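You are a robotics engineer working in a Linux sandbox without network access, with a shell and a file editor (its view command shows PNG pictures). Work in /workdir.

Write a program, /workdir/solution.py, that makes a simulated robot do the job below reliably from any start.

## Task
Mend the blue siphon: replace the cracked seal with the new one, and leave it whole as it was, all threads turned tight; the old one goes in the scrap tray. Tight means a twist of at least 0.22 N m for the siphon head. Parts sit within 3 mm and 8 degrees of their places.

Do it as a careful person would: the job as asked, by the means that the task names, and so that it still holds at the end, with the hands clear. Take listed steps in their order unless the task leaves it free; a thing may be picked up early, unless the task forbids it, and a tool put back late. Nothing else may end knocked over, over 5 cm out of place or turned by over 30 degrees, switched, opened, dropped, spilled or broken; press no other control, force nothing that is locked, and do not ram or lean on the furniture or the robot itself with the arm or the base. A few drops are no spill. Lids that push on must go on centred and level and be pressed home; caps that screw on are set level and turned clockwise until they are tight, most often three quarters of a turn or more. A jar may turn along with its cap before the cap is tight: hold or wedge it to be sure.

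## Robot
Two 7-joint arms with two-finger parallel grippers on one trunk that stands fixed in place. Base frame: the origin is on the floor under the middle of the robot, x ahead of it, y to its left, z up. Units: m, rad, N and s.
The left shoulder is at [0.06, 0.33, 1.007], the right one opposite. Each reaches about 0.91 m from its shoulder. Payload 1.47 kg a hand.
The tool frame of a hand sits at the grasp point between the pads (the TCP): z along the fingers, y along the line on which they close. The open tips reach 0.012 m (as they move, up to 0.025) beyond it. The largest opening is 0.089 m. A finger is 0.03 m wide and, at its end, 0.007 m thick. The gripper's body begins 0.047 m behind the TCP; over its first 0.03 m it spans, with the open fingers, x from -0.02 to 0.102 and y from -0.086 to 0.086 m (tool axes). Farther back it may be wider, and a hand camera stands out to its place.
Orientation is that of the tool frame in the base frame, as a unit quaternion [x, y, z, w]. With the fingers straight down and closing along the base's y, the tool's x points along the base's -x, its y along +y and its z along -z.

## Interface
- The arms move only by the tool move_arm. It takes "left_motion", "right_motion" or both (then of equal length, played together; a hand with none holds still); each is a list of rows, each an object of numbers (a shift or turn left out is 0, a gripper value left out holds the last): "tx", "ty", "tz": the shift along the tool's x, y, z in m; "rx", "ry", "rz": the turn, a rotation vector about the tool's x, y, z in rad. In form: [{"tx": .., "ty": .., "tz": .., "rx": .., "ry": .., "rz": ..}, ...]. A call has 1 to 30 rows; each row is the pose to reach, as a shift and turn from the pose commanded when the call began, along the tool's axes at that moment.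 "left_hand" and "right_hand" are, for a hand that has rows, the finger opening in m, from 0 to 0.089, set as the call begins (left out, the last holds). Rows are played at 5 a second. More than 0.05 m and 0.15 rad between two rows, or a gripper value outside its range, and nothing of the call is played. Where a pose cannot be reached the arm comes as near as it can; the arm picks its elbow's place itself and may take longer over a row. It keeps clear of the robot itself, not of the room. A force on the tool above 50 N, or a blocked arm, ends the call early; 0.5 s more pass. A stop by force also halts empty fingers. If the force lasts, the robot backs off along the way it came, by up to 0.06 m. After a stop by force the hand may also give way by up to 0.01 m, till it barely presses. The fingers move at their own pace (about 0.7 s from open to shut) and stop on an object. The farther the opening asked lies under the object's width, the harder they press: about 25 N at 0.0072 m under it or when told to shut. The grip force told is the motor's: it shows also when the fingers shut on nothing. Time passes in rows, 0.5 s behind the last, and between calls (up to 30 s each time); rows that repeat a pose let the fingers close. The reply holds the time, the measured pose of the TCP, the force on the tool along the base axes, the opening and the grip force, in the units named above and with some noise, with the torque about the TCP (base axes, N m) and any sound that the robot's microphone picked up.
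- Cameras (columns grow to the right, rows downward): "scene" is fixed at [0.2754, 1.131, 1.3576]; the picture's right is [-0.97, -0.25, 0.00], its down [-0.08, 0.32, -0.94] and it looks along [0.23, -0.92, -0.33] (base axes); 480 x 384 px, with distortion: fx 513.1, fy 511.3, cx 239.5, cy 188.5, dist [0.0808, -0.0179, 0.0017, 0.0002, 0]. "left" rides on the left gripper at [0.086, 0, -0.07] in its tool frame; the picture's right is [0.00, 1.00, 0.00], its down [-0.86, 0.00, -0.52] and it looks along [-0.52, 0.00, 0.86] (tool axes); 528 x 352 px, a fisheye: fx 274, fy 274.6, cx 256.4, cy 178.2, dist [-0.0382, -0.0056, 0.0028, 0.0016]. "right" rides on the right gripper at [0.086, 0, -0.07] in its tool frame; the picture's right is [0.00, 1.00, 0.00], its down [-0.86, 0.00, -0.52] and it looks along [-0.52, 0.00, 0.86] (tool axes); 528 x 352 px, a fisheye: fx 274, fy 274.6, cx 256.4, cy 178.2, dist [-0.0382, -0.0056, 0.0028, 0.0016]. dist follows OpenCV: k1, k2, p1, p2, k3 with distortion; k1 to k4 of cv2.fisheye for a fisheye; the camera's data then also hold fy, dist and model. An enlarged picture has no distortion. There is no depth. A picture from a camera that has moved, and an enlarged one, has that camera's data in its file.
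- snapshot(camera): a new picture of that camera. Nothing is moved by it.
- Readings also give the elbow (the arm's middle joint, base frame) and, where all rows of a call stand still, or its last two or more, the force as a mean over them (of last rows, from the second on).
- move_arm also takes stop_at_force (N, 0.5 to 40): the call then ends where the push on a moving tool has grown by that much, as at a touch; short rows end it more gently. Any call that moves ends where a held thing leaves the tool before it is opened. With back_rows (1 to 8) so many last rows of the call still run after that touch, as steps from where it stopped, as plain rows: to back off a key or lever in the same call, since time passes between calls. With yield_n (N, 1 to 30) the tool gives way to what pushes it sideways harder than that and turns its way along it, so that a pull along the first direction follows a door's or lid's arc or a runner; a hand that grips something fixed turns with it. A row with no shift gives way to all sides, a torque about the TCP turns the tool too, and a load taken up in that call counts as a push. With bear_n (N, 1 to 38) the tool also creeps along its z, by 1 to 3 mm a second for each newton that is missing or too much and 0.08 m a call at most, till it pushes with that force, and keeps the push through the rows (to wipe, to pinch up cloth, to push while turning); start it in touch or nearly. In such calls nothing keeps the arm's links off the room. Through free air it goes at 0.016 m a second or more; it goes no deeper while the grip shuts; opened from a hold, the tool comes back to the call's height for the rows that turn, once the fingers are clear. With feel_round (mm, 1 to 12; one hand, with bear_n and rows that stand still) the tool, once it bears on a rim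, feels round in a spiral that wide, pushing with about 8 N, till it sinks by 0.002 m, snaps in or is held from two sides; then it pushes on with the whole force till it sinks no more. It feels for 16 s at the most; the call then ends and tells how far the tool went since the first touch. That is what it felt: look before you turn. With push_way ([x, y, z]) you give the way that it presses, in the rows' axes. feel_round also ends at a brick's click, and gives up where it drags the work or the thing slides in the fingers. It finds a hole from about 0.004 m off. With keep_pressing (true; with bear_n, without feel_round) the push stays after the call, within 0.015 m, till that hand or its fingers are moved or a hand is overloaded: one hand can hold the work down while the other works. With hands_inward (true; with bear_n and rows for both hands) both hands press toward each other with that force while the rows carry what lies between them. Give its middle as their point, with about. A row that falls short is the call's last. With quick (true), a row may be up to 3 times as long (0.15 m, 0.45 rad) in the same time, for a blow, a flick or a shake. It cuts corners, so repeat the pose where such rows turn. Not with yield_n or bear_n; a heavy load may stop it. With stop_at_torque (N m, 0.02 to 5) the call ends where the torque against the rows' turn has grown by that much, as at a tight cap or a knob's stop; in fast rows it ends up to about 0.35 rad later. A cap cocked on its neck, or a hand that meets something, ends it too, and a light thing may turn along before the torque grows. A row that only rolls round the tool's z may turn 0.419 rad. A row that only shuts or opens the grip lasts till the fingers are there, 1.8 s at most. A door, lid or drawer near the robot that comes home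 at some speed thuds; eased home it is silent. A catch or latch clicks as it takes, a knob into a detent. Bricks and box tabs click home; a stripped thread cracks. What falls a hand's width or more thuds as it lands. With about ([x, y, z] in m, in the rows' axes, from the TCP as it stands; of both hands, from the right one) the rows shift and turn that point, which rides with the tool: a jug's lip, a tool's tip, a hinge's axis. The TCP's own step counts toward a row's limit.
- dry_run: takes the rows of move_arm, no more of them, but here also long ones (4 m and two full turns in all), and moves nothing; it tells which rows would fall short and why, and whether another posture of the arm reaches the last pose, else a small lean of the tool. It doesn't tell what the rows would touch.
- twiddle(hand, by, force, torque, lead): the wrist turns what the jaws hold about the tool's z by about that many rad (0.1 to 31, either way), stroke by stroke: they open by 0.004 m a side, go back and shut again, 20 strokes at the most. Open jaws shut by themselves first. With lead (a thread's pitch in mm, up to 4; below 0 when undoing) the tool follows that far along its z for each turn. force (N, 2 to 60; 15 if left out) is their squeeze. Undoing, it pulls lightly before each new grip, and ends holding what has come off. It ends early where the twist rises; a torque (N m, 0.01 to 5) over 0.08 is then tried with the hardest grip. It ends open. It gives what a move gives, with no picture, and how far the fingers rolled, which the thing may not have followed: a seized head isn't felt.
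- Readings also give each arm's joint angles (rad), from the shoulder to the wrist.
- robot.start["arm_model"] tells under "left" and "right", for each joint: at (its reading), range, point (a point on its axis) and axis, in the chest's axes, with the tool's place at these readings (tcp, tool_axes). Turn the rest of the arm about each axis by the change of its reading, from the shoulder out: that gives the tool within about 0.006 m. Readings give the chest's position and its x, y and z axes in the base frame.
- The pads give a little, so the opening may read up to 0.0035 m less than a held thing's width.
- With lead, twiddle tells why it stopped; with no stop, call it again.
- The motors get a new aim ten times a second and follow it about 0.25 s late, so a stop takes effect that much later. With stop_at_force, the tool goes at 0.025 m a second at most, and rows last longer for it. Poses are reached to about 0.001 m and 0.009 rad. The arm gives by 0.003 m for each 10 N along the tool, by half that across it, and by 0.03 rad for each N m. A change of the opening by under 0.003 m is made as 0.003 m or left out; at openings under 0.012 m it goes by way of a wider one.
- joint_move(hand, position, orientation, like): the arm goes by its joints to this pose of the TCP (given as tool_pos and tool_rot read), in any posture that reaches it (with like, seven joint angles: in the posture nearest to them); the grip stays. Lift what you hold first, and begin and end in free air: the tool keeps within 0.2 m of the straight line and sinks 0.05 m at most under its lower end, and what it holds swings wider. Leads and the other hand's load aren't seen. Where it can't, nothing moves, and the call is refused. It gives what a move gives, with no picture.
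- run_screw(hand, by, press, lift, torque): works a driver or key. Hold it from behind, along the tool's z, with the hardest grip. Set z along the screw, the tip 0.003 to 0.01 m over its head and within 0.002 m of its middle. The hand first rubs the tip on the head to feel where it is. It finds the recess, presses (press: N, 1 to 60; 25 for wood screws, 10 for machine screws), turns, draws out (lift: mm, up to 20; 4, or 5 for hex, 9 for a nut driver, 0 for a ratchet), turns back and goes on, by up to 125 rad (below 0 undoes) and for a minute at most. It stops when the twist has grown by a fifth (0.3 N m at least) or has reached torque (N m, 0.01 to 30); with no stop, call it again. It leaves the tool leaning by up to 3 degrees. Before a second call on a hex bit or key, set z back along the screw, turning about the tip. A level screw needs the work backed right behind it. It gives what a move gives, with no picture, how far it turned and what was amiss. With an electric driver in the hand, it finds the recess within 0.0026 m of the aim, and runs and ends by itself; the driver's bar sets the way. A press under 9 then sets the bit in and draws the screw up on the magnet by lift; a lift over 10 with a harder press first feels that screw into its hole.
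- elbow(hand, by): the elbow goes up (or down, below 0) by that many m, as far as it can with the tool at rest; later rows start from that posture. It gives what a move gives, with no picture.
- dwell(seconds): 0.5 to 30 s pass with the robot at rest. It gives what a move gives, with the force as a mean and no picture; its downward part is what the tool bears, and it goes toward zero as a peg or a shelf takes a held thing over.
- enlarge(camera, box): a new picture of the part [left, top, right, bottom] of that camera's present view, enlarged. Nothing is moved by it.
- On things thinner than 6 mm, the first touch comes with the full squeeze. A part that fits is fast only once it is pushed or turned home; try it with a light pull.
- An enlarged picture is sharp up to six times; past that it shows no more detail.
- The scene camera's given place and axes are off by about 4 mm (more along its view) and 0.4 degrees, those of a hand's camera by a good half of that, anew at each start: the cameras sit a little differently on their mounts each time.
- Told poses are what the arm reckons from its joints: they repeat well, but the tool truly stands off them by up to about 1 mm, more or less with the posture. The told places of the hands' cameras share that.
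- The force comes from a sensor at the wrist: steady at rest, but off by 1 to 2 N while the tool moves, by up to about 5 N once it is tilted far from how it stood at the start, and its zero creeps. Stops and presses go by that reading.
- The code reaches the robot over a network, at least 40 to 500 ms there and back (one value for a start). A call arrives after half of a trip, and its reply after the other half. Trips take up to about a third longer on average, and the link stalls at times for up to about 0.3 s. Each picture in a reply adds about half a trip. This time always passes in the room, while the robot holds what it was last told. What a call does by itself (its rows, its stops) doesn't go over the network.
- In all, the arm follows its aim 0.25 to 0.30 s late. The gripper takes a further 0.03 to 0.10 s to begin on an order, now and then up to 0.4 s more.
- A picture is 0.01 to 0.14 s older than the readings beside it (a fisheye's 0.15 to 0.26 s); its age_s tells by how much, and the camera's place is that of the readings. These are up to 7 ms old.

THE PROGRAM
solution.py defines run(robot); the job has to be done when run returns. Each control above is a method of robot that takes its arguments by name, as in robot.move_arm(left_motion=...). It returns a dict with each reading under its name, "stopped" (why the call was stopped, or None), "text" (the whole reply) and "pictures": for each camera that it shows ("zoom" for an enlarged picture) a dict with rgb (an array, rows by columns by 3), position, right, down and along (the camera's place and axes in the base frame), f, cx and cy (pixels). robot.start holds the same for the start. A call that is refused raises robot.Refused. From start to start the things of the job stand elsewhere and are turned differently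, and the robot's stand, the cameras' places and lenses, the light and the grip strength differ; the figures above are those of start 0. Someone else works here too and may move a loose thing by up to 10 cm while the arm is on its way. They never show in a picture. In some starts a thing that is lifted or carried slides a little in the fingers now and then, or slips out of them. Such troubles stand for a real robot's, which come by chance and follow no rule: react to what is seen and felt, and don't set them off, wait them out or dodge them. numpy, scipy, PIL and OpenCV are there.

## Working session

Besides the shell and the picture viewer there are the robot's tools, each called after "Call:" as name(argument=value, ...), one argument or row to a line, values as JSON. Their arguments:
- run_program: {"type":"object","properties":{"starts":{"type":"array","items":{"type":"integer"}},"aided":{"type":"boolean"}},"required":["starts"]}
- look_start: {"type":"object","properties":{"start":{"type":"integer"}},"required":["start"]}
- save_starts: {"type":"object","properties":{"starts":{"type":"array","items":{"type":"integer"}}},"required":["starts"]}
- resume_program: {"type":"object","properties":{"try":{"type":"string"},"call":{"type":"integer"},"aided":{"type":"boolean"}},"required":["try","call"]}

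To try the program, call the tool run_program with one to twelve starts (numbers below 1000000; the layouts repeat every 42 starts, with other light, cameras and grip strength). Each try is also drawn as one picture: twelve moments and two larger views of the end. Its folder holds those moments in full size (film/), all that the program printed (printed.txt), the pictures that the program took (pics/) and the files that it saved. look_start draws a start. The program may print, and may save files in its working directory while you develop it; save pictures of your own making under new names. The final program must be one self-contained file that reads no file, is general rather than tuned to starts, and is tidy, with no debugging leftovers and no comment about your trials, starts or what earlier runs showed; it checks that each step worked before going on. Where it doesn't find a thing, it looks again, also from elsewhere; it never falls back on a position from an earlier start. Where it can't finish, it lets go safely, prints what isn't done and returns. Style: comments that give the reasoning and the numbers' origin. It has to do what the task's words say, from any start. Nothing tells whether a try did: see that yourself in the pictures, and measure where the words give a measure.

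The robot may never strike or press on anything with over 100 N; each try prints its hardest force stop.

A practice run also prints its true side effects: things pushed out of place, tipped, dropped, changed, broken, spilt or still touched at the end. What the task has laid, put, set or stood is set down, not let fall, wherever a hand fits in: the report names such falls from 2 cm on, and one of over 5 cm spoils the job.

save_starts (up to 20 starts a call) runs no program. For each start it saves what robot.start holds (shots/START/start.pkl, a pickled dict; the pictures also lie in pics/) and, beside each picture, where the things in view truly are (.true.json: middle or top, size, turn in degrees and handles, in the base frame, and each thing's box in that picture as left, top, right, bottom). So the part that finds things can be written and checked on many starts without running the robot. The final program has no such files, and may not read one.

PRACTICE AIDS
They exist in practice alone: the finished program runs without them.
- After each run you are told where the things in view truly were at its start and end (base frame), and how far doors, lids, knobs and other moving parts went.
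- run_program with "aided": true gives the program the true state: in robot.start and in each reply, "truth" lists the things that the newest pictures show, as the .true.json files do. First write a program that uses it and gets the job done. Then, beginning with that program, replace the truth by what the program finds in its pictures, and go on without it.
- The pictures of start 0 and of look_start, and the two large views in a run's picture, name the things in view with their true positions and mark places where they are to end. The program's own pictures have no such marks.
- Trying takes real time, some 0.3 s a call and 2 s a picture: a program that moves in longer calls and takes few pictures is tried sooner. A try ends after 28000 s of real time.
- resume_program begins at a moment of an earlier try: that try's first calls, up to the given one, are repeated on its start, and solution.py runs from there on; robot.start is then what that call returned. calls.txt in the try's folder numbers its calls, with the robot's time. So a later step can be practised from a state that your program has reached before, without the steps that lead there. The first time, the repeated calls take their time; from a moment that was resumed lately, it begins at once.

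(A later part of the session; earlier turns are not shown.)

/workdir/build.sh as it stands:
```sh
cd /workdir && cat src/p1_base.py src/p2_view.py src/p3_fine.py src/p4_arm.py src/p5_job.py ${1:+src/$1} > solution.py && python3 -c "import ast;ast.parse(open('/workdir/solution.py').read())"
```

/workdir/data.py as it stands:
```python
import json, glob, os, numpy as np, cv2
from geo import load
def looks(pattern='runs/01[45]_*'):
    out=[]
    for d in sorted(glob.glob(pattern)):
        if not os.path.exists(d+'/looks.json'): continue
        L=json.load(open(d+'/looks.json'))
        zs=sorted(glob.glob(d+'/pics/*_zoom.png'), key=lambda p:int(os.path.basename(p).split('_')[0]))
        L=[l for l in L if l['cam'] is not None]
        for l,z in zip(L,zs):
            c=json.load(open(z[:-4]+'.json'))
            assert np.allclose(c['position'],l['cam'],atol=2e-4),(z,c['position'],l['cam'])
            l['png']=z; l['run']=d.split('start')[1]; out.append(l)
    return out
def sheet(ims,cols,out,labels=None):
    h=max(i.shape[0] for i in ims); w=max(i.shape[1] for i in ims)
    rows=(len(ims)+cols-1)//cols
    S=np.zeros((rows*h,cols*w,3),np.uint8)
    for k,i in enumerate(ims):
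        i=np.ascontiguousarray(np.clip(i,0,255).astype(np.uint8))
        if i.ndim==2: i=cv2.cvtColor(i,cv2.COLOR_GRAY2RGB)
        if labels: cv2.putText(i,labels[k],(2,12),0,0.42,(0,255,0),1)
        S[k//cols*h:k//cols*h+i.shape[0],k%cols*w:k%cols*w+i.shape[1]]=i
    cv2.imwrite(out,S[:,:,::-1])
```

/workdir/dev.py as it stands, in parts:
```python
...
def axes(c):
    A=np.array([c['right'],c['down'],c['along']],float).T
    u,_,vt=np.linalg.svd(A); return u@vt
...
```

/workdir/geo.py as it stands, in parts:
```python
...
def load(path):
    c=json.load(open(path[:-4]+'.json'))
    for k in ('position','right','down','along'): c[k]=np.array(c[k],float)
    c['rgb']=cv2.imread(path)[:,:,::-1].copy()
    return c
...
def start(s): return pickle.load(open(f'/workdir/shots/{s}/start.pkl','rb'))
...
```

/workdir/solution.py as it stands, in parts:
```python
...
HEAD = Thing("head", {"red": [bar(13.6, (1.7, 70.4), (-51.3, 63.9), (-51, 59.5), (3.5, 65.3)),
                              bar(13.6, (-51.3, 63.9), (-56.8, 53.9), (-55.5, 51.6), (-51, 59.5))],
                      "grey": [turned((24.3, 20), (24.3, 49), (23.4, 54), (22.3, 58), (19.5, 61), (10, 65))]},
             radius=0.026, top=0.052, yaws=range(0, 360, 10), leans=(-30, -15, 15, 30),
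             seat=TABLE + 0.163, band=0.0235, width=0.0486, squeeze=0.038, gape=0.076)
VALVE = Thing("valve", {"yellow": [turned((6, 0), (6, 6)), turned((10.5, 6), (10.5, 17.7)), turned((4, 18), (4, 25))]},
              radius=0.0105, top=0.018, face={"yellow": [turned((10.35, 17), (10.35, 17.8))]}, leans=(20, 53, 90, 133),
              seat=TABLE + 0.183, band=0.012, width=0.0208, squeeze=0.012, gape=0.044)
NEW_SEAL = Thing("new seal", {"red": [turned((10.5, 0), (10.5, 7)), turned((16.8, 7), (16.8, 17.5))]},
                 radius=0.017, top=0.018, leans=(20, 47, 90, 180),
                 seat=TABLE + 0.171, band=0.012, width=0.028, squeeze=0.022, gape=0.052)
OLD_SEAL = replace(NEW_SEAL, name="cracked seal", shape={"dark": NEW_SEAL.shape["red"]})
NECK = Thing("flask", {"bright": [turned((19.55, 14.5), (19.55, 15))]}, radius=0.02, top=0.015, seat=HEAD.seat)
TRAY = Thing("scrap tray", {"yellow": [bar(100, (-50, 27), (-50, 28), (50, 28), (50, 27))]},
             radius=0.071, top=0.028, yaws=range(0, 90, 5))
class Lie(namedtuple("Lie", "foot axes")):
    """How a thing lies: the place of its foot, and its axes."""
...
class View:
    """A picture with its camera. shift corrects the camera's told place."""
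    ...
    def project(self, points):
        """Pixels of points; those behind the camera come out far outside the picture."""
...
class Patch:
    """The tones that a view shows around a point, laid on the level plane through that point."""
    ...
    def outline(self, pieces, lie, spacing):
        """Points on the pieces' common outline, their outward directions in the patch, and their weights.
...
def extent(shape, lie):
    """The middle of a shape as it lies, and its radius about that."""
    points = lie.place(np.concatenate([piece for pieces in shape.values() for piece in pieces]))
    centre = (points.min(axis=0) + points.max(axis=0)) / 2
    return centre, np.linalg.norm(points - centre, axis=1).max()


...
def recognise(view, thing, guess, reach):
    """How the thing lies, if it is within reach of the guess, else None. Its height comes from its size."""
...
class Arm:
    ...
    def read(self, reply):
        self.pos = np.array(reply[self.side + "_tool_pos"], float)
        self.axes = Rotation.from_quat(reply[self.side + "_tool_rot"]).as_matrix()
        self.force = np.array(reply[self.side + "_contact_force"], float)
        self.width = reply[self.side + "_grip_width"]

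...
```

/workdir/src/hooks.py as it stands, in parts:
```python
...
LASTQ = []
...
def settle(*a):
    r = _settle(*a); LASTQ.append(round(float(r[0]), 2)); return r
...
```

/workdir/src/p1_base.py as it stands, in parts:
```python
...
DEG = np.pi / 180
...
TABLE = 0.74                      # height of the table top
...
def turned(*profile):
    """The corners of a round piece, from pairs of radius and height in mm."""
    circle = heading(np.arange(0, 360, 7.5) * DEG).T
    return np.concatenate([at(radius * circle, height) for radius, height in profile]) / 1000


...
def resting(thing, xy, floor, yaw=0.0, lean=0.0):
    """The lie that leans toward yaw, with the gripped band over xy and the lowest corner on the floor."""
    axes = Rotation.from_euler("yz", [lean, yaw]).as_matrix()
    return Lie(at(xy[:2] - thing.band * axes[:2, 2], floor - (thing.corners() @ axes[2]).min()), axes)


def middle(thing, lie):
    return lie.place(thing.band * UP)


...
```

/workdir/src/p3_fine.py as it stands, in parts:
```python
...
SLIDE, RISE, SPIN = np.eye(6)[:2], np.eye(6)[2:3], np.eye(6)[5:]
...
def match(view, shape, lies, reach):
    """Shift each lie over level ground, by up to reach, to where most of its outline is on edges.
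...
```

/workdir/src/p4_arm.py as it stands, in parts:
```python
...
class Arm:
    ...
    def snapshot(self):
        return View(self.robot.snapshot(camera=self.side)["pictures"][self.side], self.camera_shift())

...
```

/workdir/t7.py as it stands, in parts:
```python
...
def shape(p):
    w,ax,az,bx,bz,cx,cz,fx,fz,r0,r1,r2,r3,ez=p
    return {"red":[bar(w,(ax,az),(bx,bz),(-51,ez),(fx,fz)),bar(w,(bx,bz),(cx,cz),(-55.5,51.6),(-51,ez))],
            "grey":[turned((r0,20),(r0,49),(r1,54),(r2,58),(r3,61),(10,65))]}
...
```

```bash
cd /workdir && grep -n "stop_at_force\|bear_n\|feel_round" old/p5_job.py old/x*.py; cat old/x_tol.py; ls runs/014_start3/ runs/01[6-9]*/ | head -50; grep -h -i "seal" runs/01[45]_*/printed.txt | head -40
```

```text
old/p5_job.py:191:        stopped = (arm.go(raised(pose, HOVER / 2), step=0.005, stop_at_force=6)
old/p5_job.py:192:                   or arm.go(pose, step=0.005, stop_at_force=6))
old/p5_job.py:239:        arm.go(raised(pose, 0.025), step=0.005, stop_at_force=4) or arm.go(raised(pose, 0.011), step=0.005, stop_at_force=4)
old/p5_job.py:240:        stopped = arm.go(raised(pose, -0.004), step=0.001, free=False, stop_at_force=3)
old/p5_job.py:293:        holder.go(self.neck_pose(yaw), step=0.005, stop_at_force=5)
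old/p5_job.py:335:                if not turner.go(raised(seated, 0.005), step=0.001, free=False, stop_at_force=4):
old/x_tol.py:15:            st=arm.go(raised(p,-0.003),step=0.0007,free=False,stop_at_force=2)

np.set_printoptions(precision=2, suppress=True, linewidth=220)
def run(robot):
    arm=Arm(robot,'left'); p0=arm.pose
    KIND='KINDX'
    seat={'head':0.954,'valve':0.9565,'seal':0.9445}[KIND]
    base=p0._replace(pos=at(p0.pos,seat))
    arm.go(raised(base,0.012),step=0.005)
    out=[]
    for ax in (0,1):
        for d in (0,0.5,-0.5,1,-1,1.5,-1.5,2,-2,2.5,-2.5):
            p=base._replace(pos=base.pos+np.eye(3)[ax]*d/1000)
            arm.go(raised(p,0.013)); arm.go(raised(p,0.0095),step=0.002)
            a=arm.pos.copy()
            st=arm.go(raised(p,-0.003),step=0.0007,free=False,stop_at_force=2)
            out.append((ax,d,*((a-base.pos)[:2]*1000),*((arm.pos-base.pos)*1000)))
            arm.go(raised(p,0.013),step=0.003,free=False)
    with open('tol.txt','w') as f:
        for o in sorted(out): f.write(str(np.array(o))+'\n')
    t={t['name']:t for t in robot.snapshot(camera='scene')['truth']}; print(t['siphon flask']['centre'],arm.width)
runs/014_start3/:
calls.txt
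film
film.png
looks.json
moves.txt
pics
printed.txt
solution.py

runs/016_start8/:
calls.txt
film
film.png
pics
printed.txt
solution.py
tol.txt

runs/017_start8/:
calls.txt
film
film.png
pics
printed.txt
solution.py
tol.txt

runs/018_start8/:
calls.txt
film
film.png
pics
printed.txt
solution.py

runs/019_start13/:
calls.txt
film
film.png
looks.json
pics
printed.txt
solution.py

runs/019_start2/:
calls.txt
film
film.png
looks.json
119 l cracked seal top yaw 277 tilt 0 [0.501, 0.158, 0.92] y -84.0 t 0 off [0. 0.]  fl -84.0
121 l cracked seal hover yaw 279 tilt 0 [0.501, 0.158, 0.92] y -84.0 t 0 off [0. 0.]  fl -84.0
125 l cracked seal gripped yaw 279 tilt 0 [0.501, 0.157, 0.92] y -84.0 t 0 off [ 0. -1.]  intool [-1.5 -0.  25. ] w 0.0264 fl -84.0
128 l cracked seal lifted yaw 279 tilt 0 [0.501, 0.157, 0.96] y -84.0 t 0 off [ 0. -1.]  intool [-1.1 -0.1 24.6] w 0.0264 fl -84.0
131 l cracked seal carried yaw 283 tilt 0 [0.644, 0.151, 0.793] y -79.0 t 0 off [-0. -1.]  intool [-1.1  0.2 24.7] w 0.0264 fl -84.0
   put cracked seal on tray stopped True short by 0.3 xy err [0.2 0.4] [-0.19 -0.31  0.25]
138 l cracked seal left yaw 283 tilt 0 [0.645, 0.151, 0.753] y -80.0 t 0 off [ 1. -1.]  fl -84.0
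143 l new seal top yaw 285 tilt 0 [0.49, -0.067, 0.753] y -88.0 t 0 off [-2.  1.]  fl -84.0
145 l new seal hover yaw 287 tilt 0 [0.49, -0.067, 0.753] y -88.0 t 0 off [0. 0.]  fl -84.0
149 l new seal gripped yaw 287 tilt 0 [0.491, -0.067, 0.753] y -88.0 t 0 off [1. 0.]  intool [ 0.3 -0.  24.5] w 0.026 fl -84.0
152 l new seal lifted yaw 287 tilt 0 [0.49, -0.066, 0.793] y -88.0 t 0 off [0. 1.]  intool [ 0.8  0.  24.6] w 0.026 fl -84.0
156 l new seal carried yaw 289 tilt 0 [0.5, 0.159, 0.96] y -86.0 t 0 off [-1.  1.]  intool [ 0.9 -0.  24. ] w 0.026 fl -84.0
   put new seal on flask stopped True short by -0.1 xy err [-0.1  0. ] [-0.32 -0.36  0.42]
163 l new seal left yaw 289 tilt 0 [0.501, 0.158, 0.92] y -86.0 t 0 off [0. 0.]  fl -84.0
185 l new seal top yaw 157 tilt 0 [0.501, 0.158, 0.92] y -86.0 t 0 off [0. 0.]  fl -84.0
119 l cracked seal top yaw 212 tilt 0 [0.524, -0.004, 0.92] y -95.0 t 0 off [0. 0.]  fl -95.0
121 l cracked seal hover yaw 214 tilt 0 [0.524, -0.004, 0.92] y -95.0 t 0 off [0. 0.]  fl -95.0
125 l cracked seal gripped yaw 214 tilt 0 [0.524, -0.004, 0.92] y -96.0 t 0 off [0. 0.]  intool [-0.1  0.  25.2] w 0.0271 fl -95.0
128 l cracked seal lifted yaw 214 tilt 0 [0.524, -0.004, 0.959] y -96.0 t 0 off [0. 0.]  intool [ 0.  -0.1 26. ] w 0.0276 fl -95.0
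131 l cracked seal carried yaw 210 tilt 0 [0.695, 0.104, 0.791] y -100.0 t 1 off [-1. -0.]  intool [-0.1 -0.9 26.1] w 0.0271 fl -95.0
   put cracked seal on tray stopped True short by 1.0 xy err [0.5 0.6] [-0.61 -0.1   0.06]
138 l cracked seal left yaw 210 tilt 0 [0.695, 0.104, 0.753] y -100.0 t 0 off [-1. -0.]  fl -95.0
143 r new seal top yaw -130 tilt 0 [0.655, -0.091, 0.753] y -58.0 t 0 off [-5.  1.]  fl -95.0
146 r new seal top yaw -310 tilt 0 [0.655, -0.091, 0.753] y -58.0 t 0 off [-5.  1.]  fl -95.0
148 r new seal hover yaw -308 tilt 0 [0.655, -0.091, 0.753] y -58.0 t 0 off [0. 0.]  fl -95.0
152 r new seal gripped yaw -308 tilt 0 [0.656, -0.091, 0.753] y -57.0 t 0 off [1. 0.]  intool [-0.4 -0.6 25.1] w 0.0276 fl -95.0
155 r new seal lifted yaw -308 tilt 0 [0.655, -0.091, 0.793] y -57.0 t 0 off [0. 0.]  intool [ 0.  -0.1 25. ] w 0.0276 fl -95.0
160 r new seal carried yaw -305 tilt 0 [0.524, -0.004, 0.959] y -51.0 t 0 off [0. 0.]  intool [ 0.4 -0.1 25. ] w 0.0276 fl -95.0
   put new seal on flask stopped True short by 0.7 xy err [ 0.1 -0.3] [-0.32 -0.27 -0.06]
167 r new seal left yaw -305 tilt 0 [0.524, -0.005, 0.92] y -51.0 t 0 off [ 0. -1.]  fl -95.0
120 l cracked seal top yaw 268 tilt 0 [0.612, 0.015, 0.92] y -98.0 t 0 off [0. 0.]  fl -98.0
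122 l cracked seal hover yaw 270 tilt 0 [0.612, 0.015, 0.92] y -98.0 t 0 off [0. 0.]  fl -98.0
126 l cracked seal gripped yaw 270 tilt 0 [0.612, 0.015, 0.92] y -98.0 t 0 off [0. 0.]  intool [ 0.3 -0.4 24.5] w 0.0273 fl -98.0
129 l cracked seal lifted yaw 270 tilt 0 [0.611, 0.016, 0.96] y -98.0 t 0 off [-1.  1.]  intool [ 0.4 -0.6 24.4] w 0.0273 fl -98.0
132 l cracked seal carried yaw 274 tilt 0 [0.688, 0.153, 0.793] y -94.0 t 0 off [-0.  1.]  intool [ 1.  -0.4 24.7] w 0.0273 fl -98.0
   put cracked seal on tray stopped True short by 0.2 xy err [-0.  -0.1] [-0.12  0.39  0.2 ]
139 l cracked seal left yaw 274 tilt 0 [0.688, 0.152, 0.753] y -95.0 t 0 off [-0. -0.]  fl -98.0
144 l new seal top yaw 273 tilt 0 [0.502, -0.105, 0.753] y -85.0 t 0 off [ 2. -1.]  fl -98.0
146 l new seal hover yaw 275 tilt 0 [0.502, -0.105, 0.753] y -85.0 t 0 off [0. 0.]  fl -98.0
150 l new seal gripped yaw 275 tilt 0 [0.502, -0.105, 0.753] y -86.0 t 0 off [0. 0.]  intool [ 0.3 -0.6 25.5] w 0.0283 fl -98.0
```

```bash
cd /workdir && grep -h "put .* on flask" runs/01[45]_*/printed.txt | sort | cut -c1-110; cat runs/016_start8/tol.txt; grep KIND= runs/01[678]_start8/solution.py; cat runs/017_start8/tol.txt; cat runs/018_start8/printed.txt | tail -5
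```

```text
   put head on flask stopped True short by 1.2 xy err [-0.1 -0.1] [-0.31  0.5   0.26]
   put head on flask stopped True short by 6.5 xy err [1.  0.3] [ 0.88 -0.23  0.52]
   put head on flask stopped True short by 6.9 xy err [-0.5  0.3] [-0.09 -0.25  0.33]
   put head on flask stopped True short by 6.9 xy err [0.2 0.4] [-0.67 -0.22  0.34]
   put head on flask stopped True short by 7.1 xy err [ 0.4 -0.3] [-0.22  0.24  0.08]
   put head on flask stopped True short by 7.1 xy err [0.5 0.5] [-0.12  0.5  -0.23]
   put head on flask stopped True short by 7.2 xy err [0.6 0.3] [ 0.1   0.25 -0.23]
   put head on flask stopped True short by 7.5 xy err [-0.1  0. ] [ 0.4  -0.25  0.65]
   put head on flask stopped True short by 7.6 xy err [ 0.5 -0.4] [ 0.28 -0.34  0.16]
   put head on flask stopped True short by 8.2 xy err [ 0.  -0.6] [-0.78  0.4   0.65]
   put new seal on flask stopped True short by -0.1 xy err [-0.1  0. ] [-0.32 -0.36  0.42]
   put new seal on flask stopped True short by 0.0 xy err [-0.3  0.6] [-0.1  -0.32  0.62]
   put new seal on flask stopped True short by 0.3 xy err [ 0.  -0.2] [-0.04 -0.27  0.62]
   put new seal on flask stopped True short by 0.3 xy err [ 0.3 -0.4] [0.24 0.21 0.18]
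   put new seal on flask stopped True short by 0.5 xy err [0.6 0. ] [ 0.12 -0.06  0.47]
   put new seal on flask stopped True short by 0.6 xy err [ 0.3 -0.3] [-0.8   0.26  0.61]
   put new seal on flask stopped True short by 0.6 xy err [ 0.4 -0.1] [-0.09  0.2   0.22]
   put new seal on flask stopped True short by 0.6 xy err [0.6 0. ] [ 0.01  0.19 -0.22]
   put new seal on flask stopped True short by 0.7 xy err [ 0.1 -0.3] [-0.32 -0.27 -0.06]
   put new seal on flask stopped True short by 0.7 xy err [ 0.4 -0.3] [ 0.55  0.25 -0.12]
   put new seal on flask stopped True short by 1.0 xy err [ 0.3 -0.1] [-0.21  0.03  0.1 ]
   put new seal on flask stopped True short by 1.0 xy err [0.4 0. ] [-0.06  0.52 -0.43]
   put new seal on flask stopped True short by 1.1 xy err [0.1 0.2] [-0.47 -0.45  0.54]
   put valve on flask stopped True short by -0.1 xy err [0.3 0.1] [-0.08 -0.25  0.32]
   put valve on flask stopped True short by -0.2 xy err [ 1.4 -0.3] [-0.36  0.17  0.71]
   put valve on flask stopped True short by -0.3 xy err [-0.1 -0.4] [-0.05  0.45 -0.2 ]
   put valve on flask stopped True short by -0.3 xy err [0.1 0.4] [-0.38  0.73 -0.13]
   put valve on flask stopped True short by 0.1 xy err [-0.2  0.4] [ 0.05 -0.17  0.3 ]
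   put valve on flask stopped True short by 0.2 xy err [ 0.1 -0.4] [0.97 0.01 0.13]
   put valve on flask stopped True short by 0.3 xy err [0.3 0. ] [ 0.13 -0.19  0.78]
   put valve on flask stopped True short by 0.5 xy err [-0.2  0.5] [0.34 0.26 0.16]
   put valve on flask stopped True short by 4.1 xy err [0.5 0. ] [-0.08 -0.46 -0.24]
   put valve on flask stopped True short by 4.2 xy err [0.3 0.5] [ 0.6   0.11 -0.13]
[ 0.  -2.5 -2.4 -0.2 -2.3 -0.3  7.4]
[ 0.  -2.  -2.  -0.9 -2.2  0.4  1.6]
[ 0.  -1.5 -1.7  0.1 -1.5 -0.1  7.1]
[ 0.  -1.  -1.2 -0.3 -1.2 -0.4  7.4]
[ 0.  -0.5 -0.4  0.4 -0.3  0.6  7.2]
[ 0.   0.   0.6 -0.3 -0.3  0.1  1.3]
[0.  0.5 0.5 0.1 0.6 0.1 7.3]
[ 0.   1.   0.7  0.   1.1 -0.3  7.2]
[ 0.   1.5  1.3 -0.3  1.9  0.   7.4]
[ 0.   2.   2.1 -0.6  1.9  0.6  7.4]
[ 0.   2.5  2.   0.   1.6 -0.1  7.4]
[ 1.  -2.5  0.  -2.  -0.1 -2.6  7.5]
[ 1.  -2.  -0.3 -1.5  0.2 -2.3  9. ]
[ 1.  -1.5  0.1 -1.3 -0.2 -1.6  7.5]
[ 1.  -1.  -0.2 -1.2  0.3 -0.6  7.2]
[ 1.  -0.5  0.3 -0.7 -0.2 -0.3  7.5]
[ 1.   0.  -0.2  0.  -0.4  0.1  7.2]
[1.  0.5 0.2 0.2 0.  0.5 7.8]
[ 1.   1.  -0.3  0.6  0.1  1.   7.6]
[ 1.   1.5 -0.1  2.1 -0.1  1.1  7.6]
[1.  2.  0.6 2.1 0.5 1.9 7.5]
[ 1.   2.5 -0.1  2.5  0.1  2.4  7.2]
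runs/016_start8/solution.py:    KIND='head'
runs/017_start8/solution.py:    KIND='valve'
[ 0.  -2.5 -2.8  0.1 -2.2  0.1  5.4]
[ 0.  -2.  -1.8 -0.5 -1.4  0.5 -0.2]
[ 0.  -1.5 -2.  -0.3 -1.5  0.3 -0.4]
[ 0.  -1.  -0.6  0.1 -0.9  0.4 -0.6]
[ 0.  -0.5 -0.5  0.3 -0.3 -0.2  4.7]
[ 0.   0.   0.2  0.2  0.2 -0.7  5.6]
[ 0.   0.5  0.7 -0.3  1.1  0.1  5.6]
[ 0.   1.   0.6  0.   1.7 -0.3  5.5]
[ 0.   1.5  0.8 -0.2  2.1 -0.5  5.3]
[ 0.   2.   1.9  0.1  1.8 -0.1  5.6]
[ 0.   2.5  2.1  0.3  2.8 -0.1  5.7]
[ 1.  -2.5  0.4 -2.2  0.3 -2.3  5.6]
[ 1.  -2.   0.2 -2.2  0.2 -1.9  5.6]
[ 1.  -1.5 -0.1 -1.8  0.3 -1.4  5.6]
[ 1.  -1.   0.9 -0.6  0.1 -1.5  5.5]
[ 1.  -0.5  0.3 -0.8  0.  -0.4 -0.3]
[1.  0.  0.  0.1 0.  0.  4.5]
[ 1.   0.5  0.3  0.8  0.1  0.2 -0.2]
[ 1.   1.  -0.2  1.2 -0.1  1.1 -0.5]
[ 1.   1.5 -0.3  1.7  0.1  1.9 -0.4]
[ 1.   2.   0.3  2.2 -0.4  1.9 -0.5]
[ 1.   2.5 -0.4  2.5 -0.3  2.  -0.4]
None [ 0.0001 -0.0002 -0.0002]
None [ 0.0002 -0.0001  0.    ]
None [-0.0003 -0.0002  0.    ]
None [0.0002 0.0008 0.0006]
None [-0.0004  0.0003  0.0004]
```

```bash
cd /workdir && cat > t12.py <<'E'
from data import *
import solution as S, sys
from solution import *
np.set_printoptions(precision=2,suppress=True,linewidth=200)
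TH={'valve':VALVE,'new seal':NEW_SEAL,'cracked seal':OLD_SEAL,'head':HEAD,'flask':NECK,'scrap tray':TRAY}
def looks2(pattern):
    out=[]
    for d in sorted(glob.glob(pattern)):
        if not os.path.exists(d+'/looks.json'): continue
        zs=[(p,json.load(open(p[:-4]+'.json'))['position']) for p in sorted(glob.glob(d+'/pics/*_zoom.png'), key=lambda p:int(os.path.basename(p).split('_')[0]))]
        i=0
        for l in json.load(open(d+'/looks.json')):
            j=i
            while j<len(zs) and not np.allclose(zs[j][1],l['cam'],atol=1.5e-4): j+=1
            if j==len(zs): continue
            l['png']=zs[j][0]; i=j+1; l['run']=os.path.basename(d); out.append(l)
    return out
def viewof(l): return View(load(l['png']), np.zeros(3) if l['b'] is None else np.array(l['axes'])@l['b'])
def draw(v,shape,lie,size=400):
    im=cv2.resize(v.rgb,None,fx=2,fy=2,interpolation=cv2.INTER_CUBIC).copy()
    c,s=extent(shape,lie); P=Patch(v,shape,c,0.01,0.001)
    for t,pcs in shape.items():
        pts,_,_=P.outline(pcs,lie,0.002)
        for u in v.project(pts): cv2.circle(im,tuple(np.rint((u+.5)*2-.5).astype(int)),2,(0,255,0),-1)
    u=v.project(c)*2; r=np.linalg.norm(v.project(c+[s*1.4,0,0])*2-u)
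    M=np.array([[size/2/r,0,size/2-u[0]*size/2/r],[0,size/2/r,size/2-u[1]*size/2/r]])
    return cv2.warpAffine(im,M,(size,size),flags=cv2.INTER_AREA)
if __name__=='__main__':
    ims=[];lab=[]
    for l in looks2(sys.argv[1]):
        if l['kind']!=sys.argv[2]: continue
        v=viewof(l); th=TH[l['kind']]; g=Lie(np.array(l['guess']),np.array(l['gaxes']))
        lie=recognise(v,th,g,.025)
        if lie is None: ims.append(cv2.resize(v.rgb,(400,400))); lab.append('none'); continue
        ims.append(draw(v,(th.face if lie.upright else None) or th.shape,lie)); lab.append(f"{l['run']} {l['call']}")
    sheet(ims[:12],4,'/tmp/a.png',lab)
E
python3 t12.py 'runs/02[01]*' flask
```

```text
(no output)
```

View /tmp/a.png

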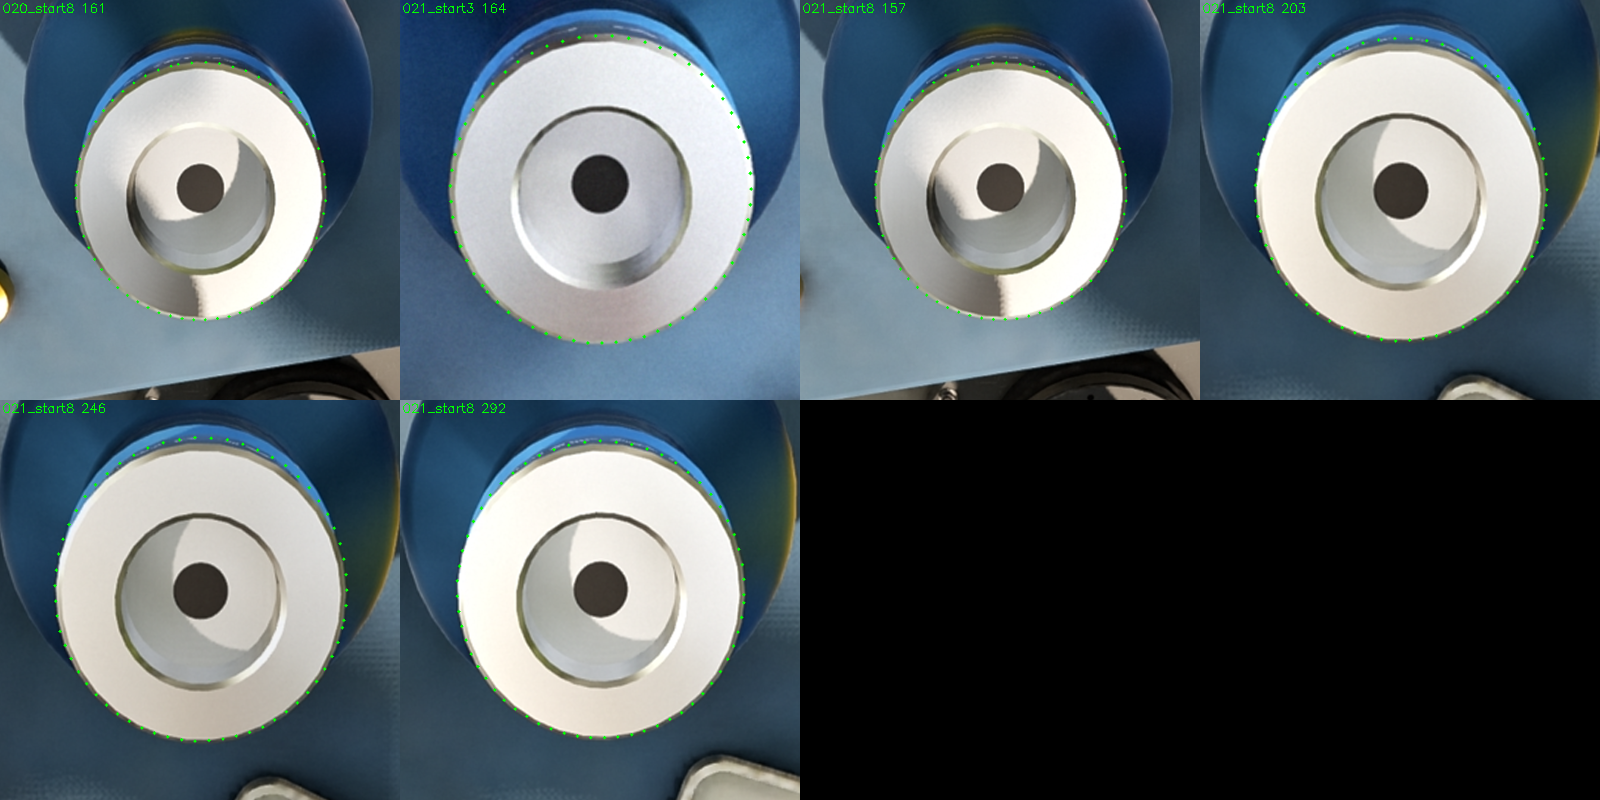

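```bash
cd /workdir && cat > src/x_feel.py <<'E'

def run(robot):
    side='left' if robot.start['left_grip_width']<0.035 or robot.start['right_grip_width']>0.06 else 'right'
    def tr():
        return [(t['name'][:9],t['centre'],t.get('tilt'),t['yaw']) for t in robot.snapshot(camera='scene')['truth'] if t['name'] in('siphon flask','new seal','brass valve')]
    print(robot.start[side+'_tool_pos'],robot.start['time'],tr())
    r=robot.move_arm(**{side+'_motion':[dict(tx=0.0)]*3},feel_round=3,bear_n=6)
    print(r['text'][:900].split('left_joint')[0] if side=='left' else r['text'][:1500]); print([ (k,r[k]) for k in r if not k.startswith(('left_','right_','chest','text','truth','pictures'))])
    print(tr())
    r=robot.dwell(seconds=1); print(r[side+'_tool_pos'],r[side+'_contact_force'],r[side+'_ft_torque'])
    r=robot.move_arm(**{side+'_motion':[dict(tx=0.0)]*4,side+'_hand':0.044}); print(r[side+'_tool_pos'],r[side+'_contact_force'])
    print(tr())
E
sh build.sh x_feel.py; sed -n '160,168p' runs/021_start8/calls.txt | cut -c1-200
```

```text
160 290.9 s move_arm
161 292.5 s move_arm
162 293.4 s move_arm
163 294.2 s move_arm
164 295.2 s move_arm
165 297.6 s move_arm
166 299.4 s move_arm
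167 301.1 s move_arm
168 302.2 s move_arm
```

Call:
resume_program(
  try="021_start8",
  call=165,
  aided=true,
)

```text
start 8: the program ran to its end; ended at 313 s after 6 calls; force stops 0; side effects: none; picture: runs/022_start8/film.png
truly, at the start (base frame, m): siphon flask middle [0.562, 0.044, 0.829], turned -99.0 degrees; new seal middle [0.625, -0.095, 0.753], turned -107.0 degrees; siphon head middle [0.562, 0.043, 0.938], turned -99.0 degrees; scrap top [0.716, 0.032, 0.744], turned -80.0 degrees
truly, at the end (base frame, m): siphon flask middle [0.562, 0.043, 0.829], turned -98.0 degrees; new seal middle [0.562, 0.044, 0.92], turned -112.0 degrees; brass valve middle [0.505, 0.137, 0.752], turned -92.0 degrees; siphon head middle [0.513, -0.164, 0.775], turned -87.0 degrees; cracked seal middle [0.715, 0.035, 0.753], turned -163.0 degrees; scrap top [0.716, 0.032, 0.744], turned -80.0 degrees; scrap tray middle [0.716, 0.032, 0.754], turned -80.0 degrees; spares dish middle [0.625, -0.094, 0.746], turned -107.0 degrees; grate bar middle [0.57, -0.33, 0.757], turned 0.0 degrees; grate bar middle [0.534, -0.33, 0.757], turned 0.0 degrees; grate bar middle [0.606, -0.33, 0.757], turned 0.0 degrees; grate bar middle [0.642, -0.33, 0.757], turned 0.0 degrees; siphon leaflet middle [0.972, -0.048, 0.873], turned -87.0 degrees; grate bar middle [0.678, -0.33, 0.757], turned 0.0 degrees; bar rest middle [0.66, -0.33, 0.746], turned -90.0 degrees; grate bar middle [0.714, -0.33, 0.757], turned 0.0 degrees
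[0.5625, 0.0434, 0.9521] 297.6 [('siphon fl', [0.562, 0.043, 0.829], 0, -98.0), ('new seal', [0.563, 0.044, 0.927], 1, -111.0), ('brass val', [0.505, 0.137, 0.752], 0, -92.0)]
time: 309.7
left_tool_pos: [0.561, 0.0442, 0.9446]
left_tool_rot: [0.997, -0.072, 0.0, 0.002]
left_contact_force: [1.7, -0.8, 0.9]
left_mean force: [0.08, 0.58, 5.52]
left_ft_torque: [-0.02, 0.05, 0.0]
left_grip_width: 0.0275
left_gripper_force: 14.8

[('stopped', 'stopped in row 3 (left hand): it sank and bears again, or is held from two sides; the commanded pose is now the measured one'), ('time', 309.7), ("left joints allow a turn about the tool's z of", [3.316, -3.316]), ('the left tool went since the first touch', [-0.0018, 0.0008, -0.0073]), ('stopped in row 3 (left hand)', 'it sank and bears again, or is held from two sides; the commanded pose is now the measured one')]
[('siphon fl', [0.562, 0.043, 0.829], 0, -98.0), ('new seal', [0.562, 0.044, 0.92], 0, -112.0), ('brass val', [0.505, 0.137, 0.752], 0, -92.0)]
[0.561, 0.0443, 0.9446] [1.2, -0.9, 0.2] [-0.04, 0.06, 0.0]
[0.5611, 0.0443, 0.9446] [0.7, 0.3, 0.2]
[('siphon fl', [0.562, 0.043, 0.829], 0, -98.0), ('new seal', [0.562, 0.044, 0.92], 0, -112.0), ('brass val', [0.505, 0.137, 0.752], 0, -92.0)]
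```

```bash
cd /workdir && python3 - <<'E'
p='src/x_feel.py'; s=open(p).read()
s=s.replace("""    print(r['text'][:900].split('left_joint')[0] if side=='left' else r['text'][:1500]); print([ (k,r[k]) for k in r if not k.startswith(('left_','right_','chest','text','truth','pictures'))])
""","""    print(r['time'],r['stopped'],[r[k] for k in r if 'went' in k])
""")
open(p,'w').write(s)
E
sh build.sh x_feel.py; tail -14 solution.py; ls runs | tail -4
```

```text
def run(robot):
    Job(robot).mend()

def run(robot):
    side='left' if robot.start['left_grip_width']<0.035 or robot.start['right_grip_width']>0.06 else 'right'
    def tr():
        return [(t['name'][:9],t['centre'],t.get('tilt'),t['yaw']) for t in robot.snapshot(camera='scene')['truth'] if t['name'] in('siphon flask','new seal','brass valve')]
    print(robot.start[side+'_tool_pos'],robot.start['time'],tr())
    r=robot.move_arm(**{side+'_motion':[dict(tx=0.0)]*3},feel_round=3,bear_n=6)
    print(r['time'],r['stopped'],[r[k] for k in r if 'went' in k])
    print(tr())
    r=robot.dwell(seconds=1); print(r[side+'_tool_pos'],r[side+'_contact_force'],r[side+'_ft_torque'])
    r=robot.move_arm(**{side+'_motion':[dict(tx=0.0)]*4,side+'_hand':0.044}); print(r[side+'_tool_pos'],r[side+'_contact_force'])
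    print(tr())
020_start8
021_start3
021_start8
022_start8
```

Call:
resume_program(
  try="020_start8",
  call=194,
  aided=true,
)

```text
start 8: the program ran to its end; ended at 366 s after 6 calls; force stops 0; side effects: none; picture: runs/023_start8/film.png
truly, at the start (base frame, m): siphon flask middle [0.562, 0.044, 0.829], turned -99.0 degrees; new seal middle [0.625, -0.095, 0.753], turned -107.0 degrees; siphon head middle [0.562, 0.043, 0.938], turned -99.0 degrees; scrap top [0.716, 0.032, 0.744], turned -80.0 degrees
truly, at the end (base frame, m): siphon flask middle [0.561, 0.043, 0.829], turned -98.0 degrees; new seal middle [0.562, 0.043, 0.92], turned -111.0 degrees; brass valve middle [0.562, 0.042, 0.936], turned -82.0 degrees; siphon head middle [0.512, -0.164, 0.775], turned -88.0 degrees; cracked seal middle [0.717, 0.033, 0.753], turned -173.0 degrees; scrap top [0.716, 0.032, 0.744], turned -80.0 degrees; scrap tray middle [0.716, 0.032, 0.754], turned -80.0 degrees; spares dish middle [0.625, -0.094, 0.746], turned -107.0 degrees; grate bar middle [0.57, -0.33, 0.757], turned 0.0 degrees; grate bar middle [0.534, -0.33, 0.757], turned 0.0 degrees; grate bar middle [0.606, -0.33, 0.757], turned 0.0 degrees; grate bar middle [0.642, -0.33, 0.757], turned 0.0 degrees; siphon leaflet middle [0.972, -0.048, 0.873], turned -87.0 degrees; grate bar middle [0.678, -0.33, 0.757], turned 0.0 degrees; bar rest middle [0.66, -0.33, 0.746], turned -90.0 degrees; grate bar middle [0.714, -0.33, 0.757], turned 0.0 degrees
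[0.5623, 0.0424, 0.9619] 342.9 [('siphon fl', [0.561, 0.044, 0.829], 0, -98.0), ('new seal', [0.562, 0.044, 0.92], 0, -111.0), ('brass val', [0.562, 0.043, 0.941], 0, -87.0)]
361.1 None [[0.0011, -0.0017, -0.0005]]
[('siphon fl', [0.562, 0.043, 0.829], 1, -98.0), ('new seal', [0.563, 0.042, 0.92], 1, -112.0), ('brass val', [0.564, 0.041, 0.936], 1, -86.0)]
[0.5634, 0.041, 0.9555] [-0.9, 2.1, 5.3] [0.02, 0.15, 0.0]
[0.5632, 0.0413, 0.9555] [0.2, 0.3, 0.0]
[('siphon fl', [0.561, 0.043, 0.829], 0, -98.0), ('new seal', [0.562, 0.043, 0.92], 0, -111.0), ('brass val', [0.562, 0.042, 0.936], 0, -82.0)]
```

Call:
resume_program(
  try="021_start3",
  call=172,
  aided=true,
)

```text
start 3: the program ran to its end; ended at 348 s after 6 calls; force stops 0; side effects: none; picture: runs/024_start3/film.png
truly, at the start (base frame, m): siphon flask middle [0.525, -0.004, 0.829], turned -96.0 degrees; new seal middle [0.655, -0.091, 0.753], turned -58.0 degrees; siphon head middle [0.525, -0.004, 0.938], turned -96.0 degrees; scrap top [0.69, 0.105, 0.744], turned -90.0 degrees; grate bar middle [0.484, -0.33, 0.757], turned 0.0 degrees
truly, at the end (base frame, m): siphon flask middle [0.525, -0.004, 0.829], turned -95.0 degrees; new seal middle [0.526, -0.003, 0.926], turned -52.0 degrees; brass valve middle [0.539, 0.135, 0.752], turned -92.0 degrees; siphon head middle [0.492, -0.145, 0.775], turned -146.0 degrees; cracked seal middle [0.691, 0.105, 0.753], turned -101.0 degrees; scrap top [0.69, 0.105, 0.744], turned -90.0 degrees; spares dish middle [0.656, -0.092, 0.746], turned -58.0 degrees; scrap tray middle [0.69, 0.105, 0.754], turned -90.0 degrees; grate bar middle [0.52, -0.33, 0.757], turned 0.0 degrees; grate bar middle [0.556, -0.33, 0.757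], turned 0.0 degrees; grate bar middle [0.484, -0.33, 0.757], turned 0.0 degrees; grate bar middle [0.592, -0.33, 0.757], turned 0.0 degrees; grate bar middle [0.628, -0.33, 0.757], turned 0.0 degrees; bar rest middle [0.61, -0.33, 0.746], turned -90.0 degrees; grate bar middle [0.664, -0.33, 0.757], turned 0.0 degrees; siphon leaflet middle [0.927, -0.052, 0.873], turned -91.0 degrees
[0.5259, -0.0022, 0.9511] 325.1 [('siphon fl', [0.525, -0.004, 0.829], 0, -95.0), ('new seal', [0.526, -0.003, 0.927], 0, -53.0), ('brass val', [0.539, 0.135, 0.752], 0, -92.0)]
342.8 None [[0.001, 0.0018, -0.0003]]
[('siphon fl', [0.526, -0.003, 0.83], 1, -95.0), ('new seal', [0.527, -0.001, 0.927], 4, -53.0), ('brass val', [0.539, 0.135, 0.752], 0, -92.0)]
[0.5275, 0.0001, 0.9508] [-1.5, -2.1, 6.0] [0.02, -0.08, -0.03]
[0.5272, 0.0004, 0.9507] [-0.4, 0.0, -0.4]
[('siphon fl', [0.525, -0.004, 0.829], 0, -95.0), ('new seal', [0.526, -0.003, 0.926], 20, -52.0), ('brass val', [0.539, 0.135, 0.752], 0, -92.0)]
```

```bash
cd /workdir && sh build.sh hooks.py && cat > t13.py <<'E'
from t12 import *
ims=[];lab=[]
for l in looks2('runs/021_start8'):
    if l['kind']!='valve' or l['call']<325: continue
    v=viewof(l); th=VALVE; g=resting(th,np.array(l['truth']['centre']),TABLE)
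    S.LASTQ.clear(); lie=recognise(v,th,g,.025)
    ims.append(draw(v,(th.face if lie.upright else None) or th.shape,lie)); lab.append(f"{l['call']} up {S.LASTQ[0]} max {max(S.LASTQ[1:] or [0])}")
    P=Patch(v,th.shape,middle(th,g),.02,.0001); ims.append(np.nan_to_num(P.images['yellow'][:400,:400])*50+100); lab.append('')
    if len(ims)>=12: break
sheet(ims[:12],4,'/tmp/a.png',lab)
E
python3 t13.py
```

```text
(no output)
```

View /tmp/a.png

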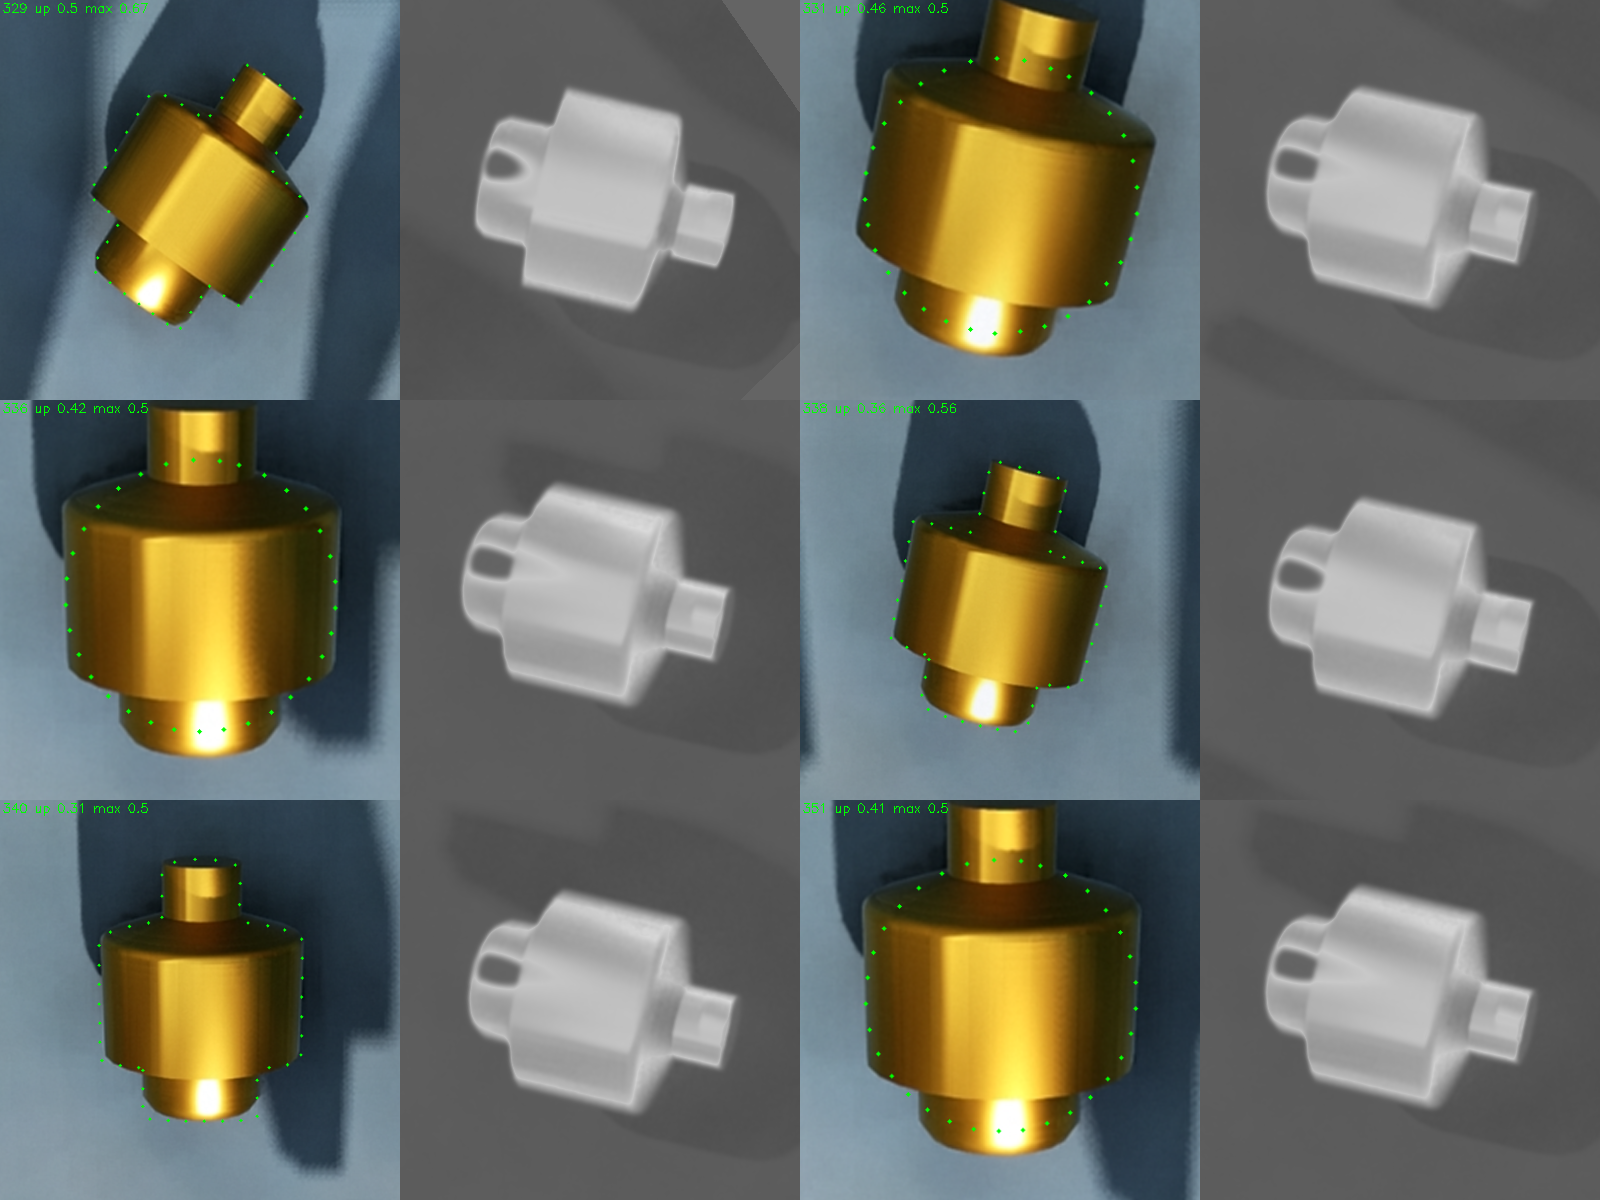

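```bash
cd /workdir && cat > t14.py <<'E'
from t12 import *
from dataclasses import replace
import itertools
L=[(l,viewof(l)) for l in looks2('runs/021_start8') if l['kind']=='valve' and l['call'] in (329,331,336,338)]
L+=[(l,View(load(l['png']))) for l in looks() if l['kind']=='valve' and l['run']=='3' and l['call'] in (170,172,181)]
def ev(rb,ht,hc,rs,hs,top):
    th=replace(VALVE,shape={"yellow":[turned((rs,0),(5.9,hs),(5.9,6)),turned((rb,6),(rb,ht),(4,hc)),turned((4,18),(4,top))]})
    out=[]
    for l,v in L:
        yaw={'021_start8':13,'3':15}[l['run']]
        lie=match(v,th.shape,[resting(th,np.array(l['truth']['centre']),TABLE,yaw*DEG,np.pi/2)],.006)[0][1]
        out.append(settle(v,th.shape,lie,SLIDE,np.c_[np.zeros((3,3)),lie.axes.T][:2])[0])
    return np.array(out)
p=[10.4,17.5,19,4.8,2,25]; best=ev(*p); print(p,best)
for it in range(2):
  for i,d in enumerate((.2,.4,.6,.5,.6,.4)):
    for s in (1,-1):
        q=list(p); q[i]+=s*d; r=ev(*q)
        if r.mean()>best.mean()+.005: p,best=q,r; print(np.round(p,1),best); break
# neck disc
for h in (6,7,8,9):
  for r in (3.8,4,4.2):
    th=replace(NECK,face={"dark":[turned((r,h-.1),(r,h))]}); o=[]
    for l in looks2('runs/02[01]*'):
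        if l['kind']!='flask': continue
        v=viewof(l); S.LASTQ.clear(); lie=recognise(v,th,Lie(np.array(l['guess']),np.eye(3)),.025)
        o.append(None if lie is None else np.r_[(lie.foot[:2]-l['truth']['centre'][:2])*1000,S.LASTQ[0]].round(1).tolist())
    print(h,r,o)
E
python3 t14.py
```

```text
[10.4, 17.5, 19, 4.8, 2, 25] [0.79 0.56 0.59 0.61 0.79 0.88 0.89]
[10.2 17.5 19.   4.8  2.  25. ] [0.93 0.81 0.79 0.89 0.8  0.89 0.89]
[10.2 17.9 19.   4.8  2.  25. ] [0.95 0.85 0.87 0.84 0.87 0.89 0.93]
[10.2 17.9 19.6  4.8  2.  25. ] [0.94 0.9  0.91 0.91 0.91 0.82 0.88]
[10.2 17.9 19.6  5.3  2.  25. ] [0.92 0.88 0.9  0.92 0.93 0.92 0.9 ]
[10.  17.9 19.6  5.3  2.  25. ] [0.95 0.9  0.91 0.92 0.95 0.88 0.91]
6 3.8 [[1.2, -0.1, 1.0], [0.2, 1.7, 1.0], [0.6, 0.9, 1.0], [0.8, 0.2, 1.0], [1.1, 0.8, 1.0], [1.2, 0.2, 1.0]]
6 4 [[1.2, -0.1, 1.0], [0.2, 1.7, 1.0], [0.6, 0.9, 1.0], [0.8, 0.2, 1.0], [1.1, 0.8, 1.0], [1.2, 0.2, 1.0]]
6 4.2 [[1.2, -0.1, 1.0], [0.2, 1.7, 1.0], [0.6, 0.9, 1.0], [0.8, 0.2, 1.0], [1.1, 0.8, 1.0], [1.2, 0.2, 1.0]]
7 3.8 [[1.4, -0.1, 1.0], [0.1, 1.5, 1.0], [0.9, 0.9, 1.0], [0.7, 0.4, 1.0], [1.0, 1.0, 1.0], [1.2, 0.4, 1.0]]
7 4 [[1.4, -0.1, 1.0], [0.1, 1.5, 1.0], [0.8, 0.9, 1.0], [0.7, 0.4, 1.0], [1.0, 1.0, 1.0], [1.2, 0.4, 1.0]]
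7 4.2 [[1.4, -0.1, 1.0], [0.1, 1.5, 0.8], [0.9, 0.9, 0.9], [0.7, 0.4, 0.7], [1.0, 1.0, 0.6], [1.2, 0.4, 1.0]]
8 3.8 [[1.6, -0.1, 1.0], [-0.0, 1.3, 1.0], [1.1, 0.9, 1.0], [0.7, 0.6, 1.0], [1.0, 1.1, 1.0], [1.2, 0.6, 1.0]]
8 4 [[1.6, -0.1, 1.0], [-0.0, 1.3, 1.0], [1.1, 0.8, 1.0], [0.7, 0.6, 1.0], [1.0, 1.2, 1.0], [1.2, 0.6, 1.0]]
8 4.2 [[1.6, -0.2, 0.8], [-0.0, 1.2, 0.5], [1.1, 0.8, 0.7], None, None, [1.2, 0.6, 0.7]]
9 3.8 [[1.8, -0.2, 1.0], [-0.2, 1.1, 1.0], [1.3, 0.8, 1.0], [0.7, 0.8, 1.0], [0.9, 1.3, 1.0], [1.2, 0.8, 1.0]]
9 4 [[1.8, -0.2, 1.0], [-0.2, 1.1, 1.0], [1.3, 0.8, 1.0], [0.7, 0.8, 1.0], [0.9, 1.4, 1.0], [1.2, 0.8, 1.0]]
9 4.2 [[1.9, -0.2, 0.6], [-0.1, 1.0, 0.4], [1.3, 0.8, 0.5], None, None, None]
```

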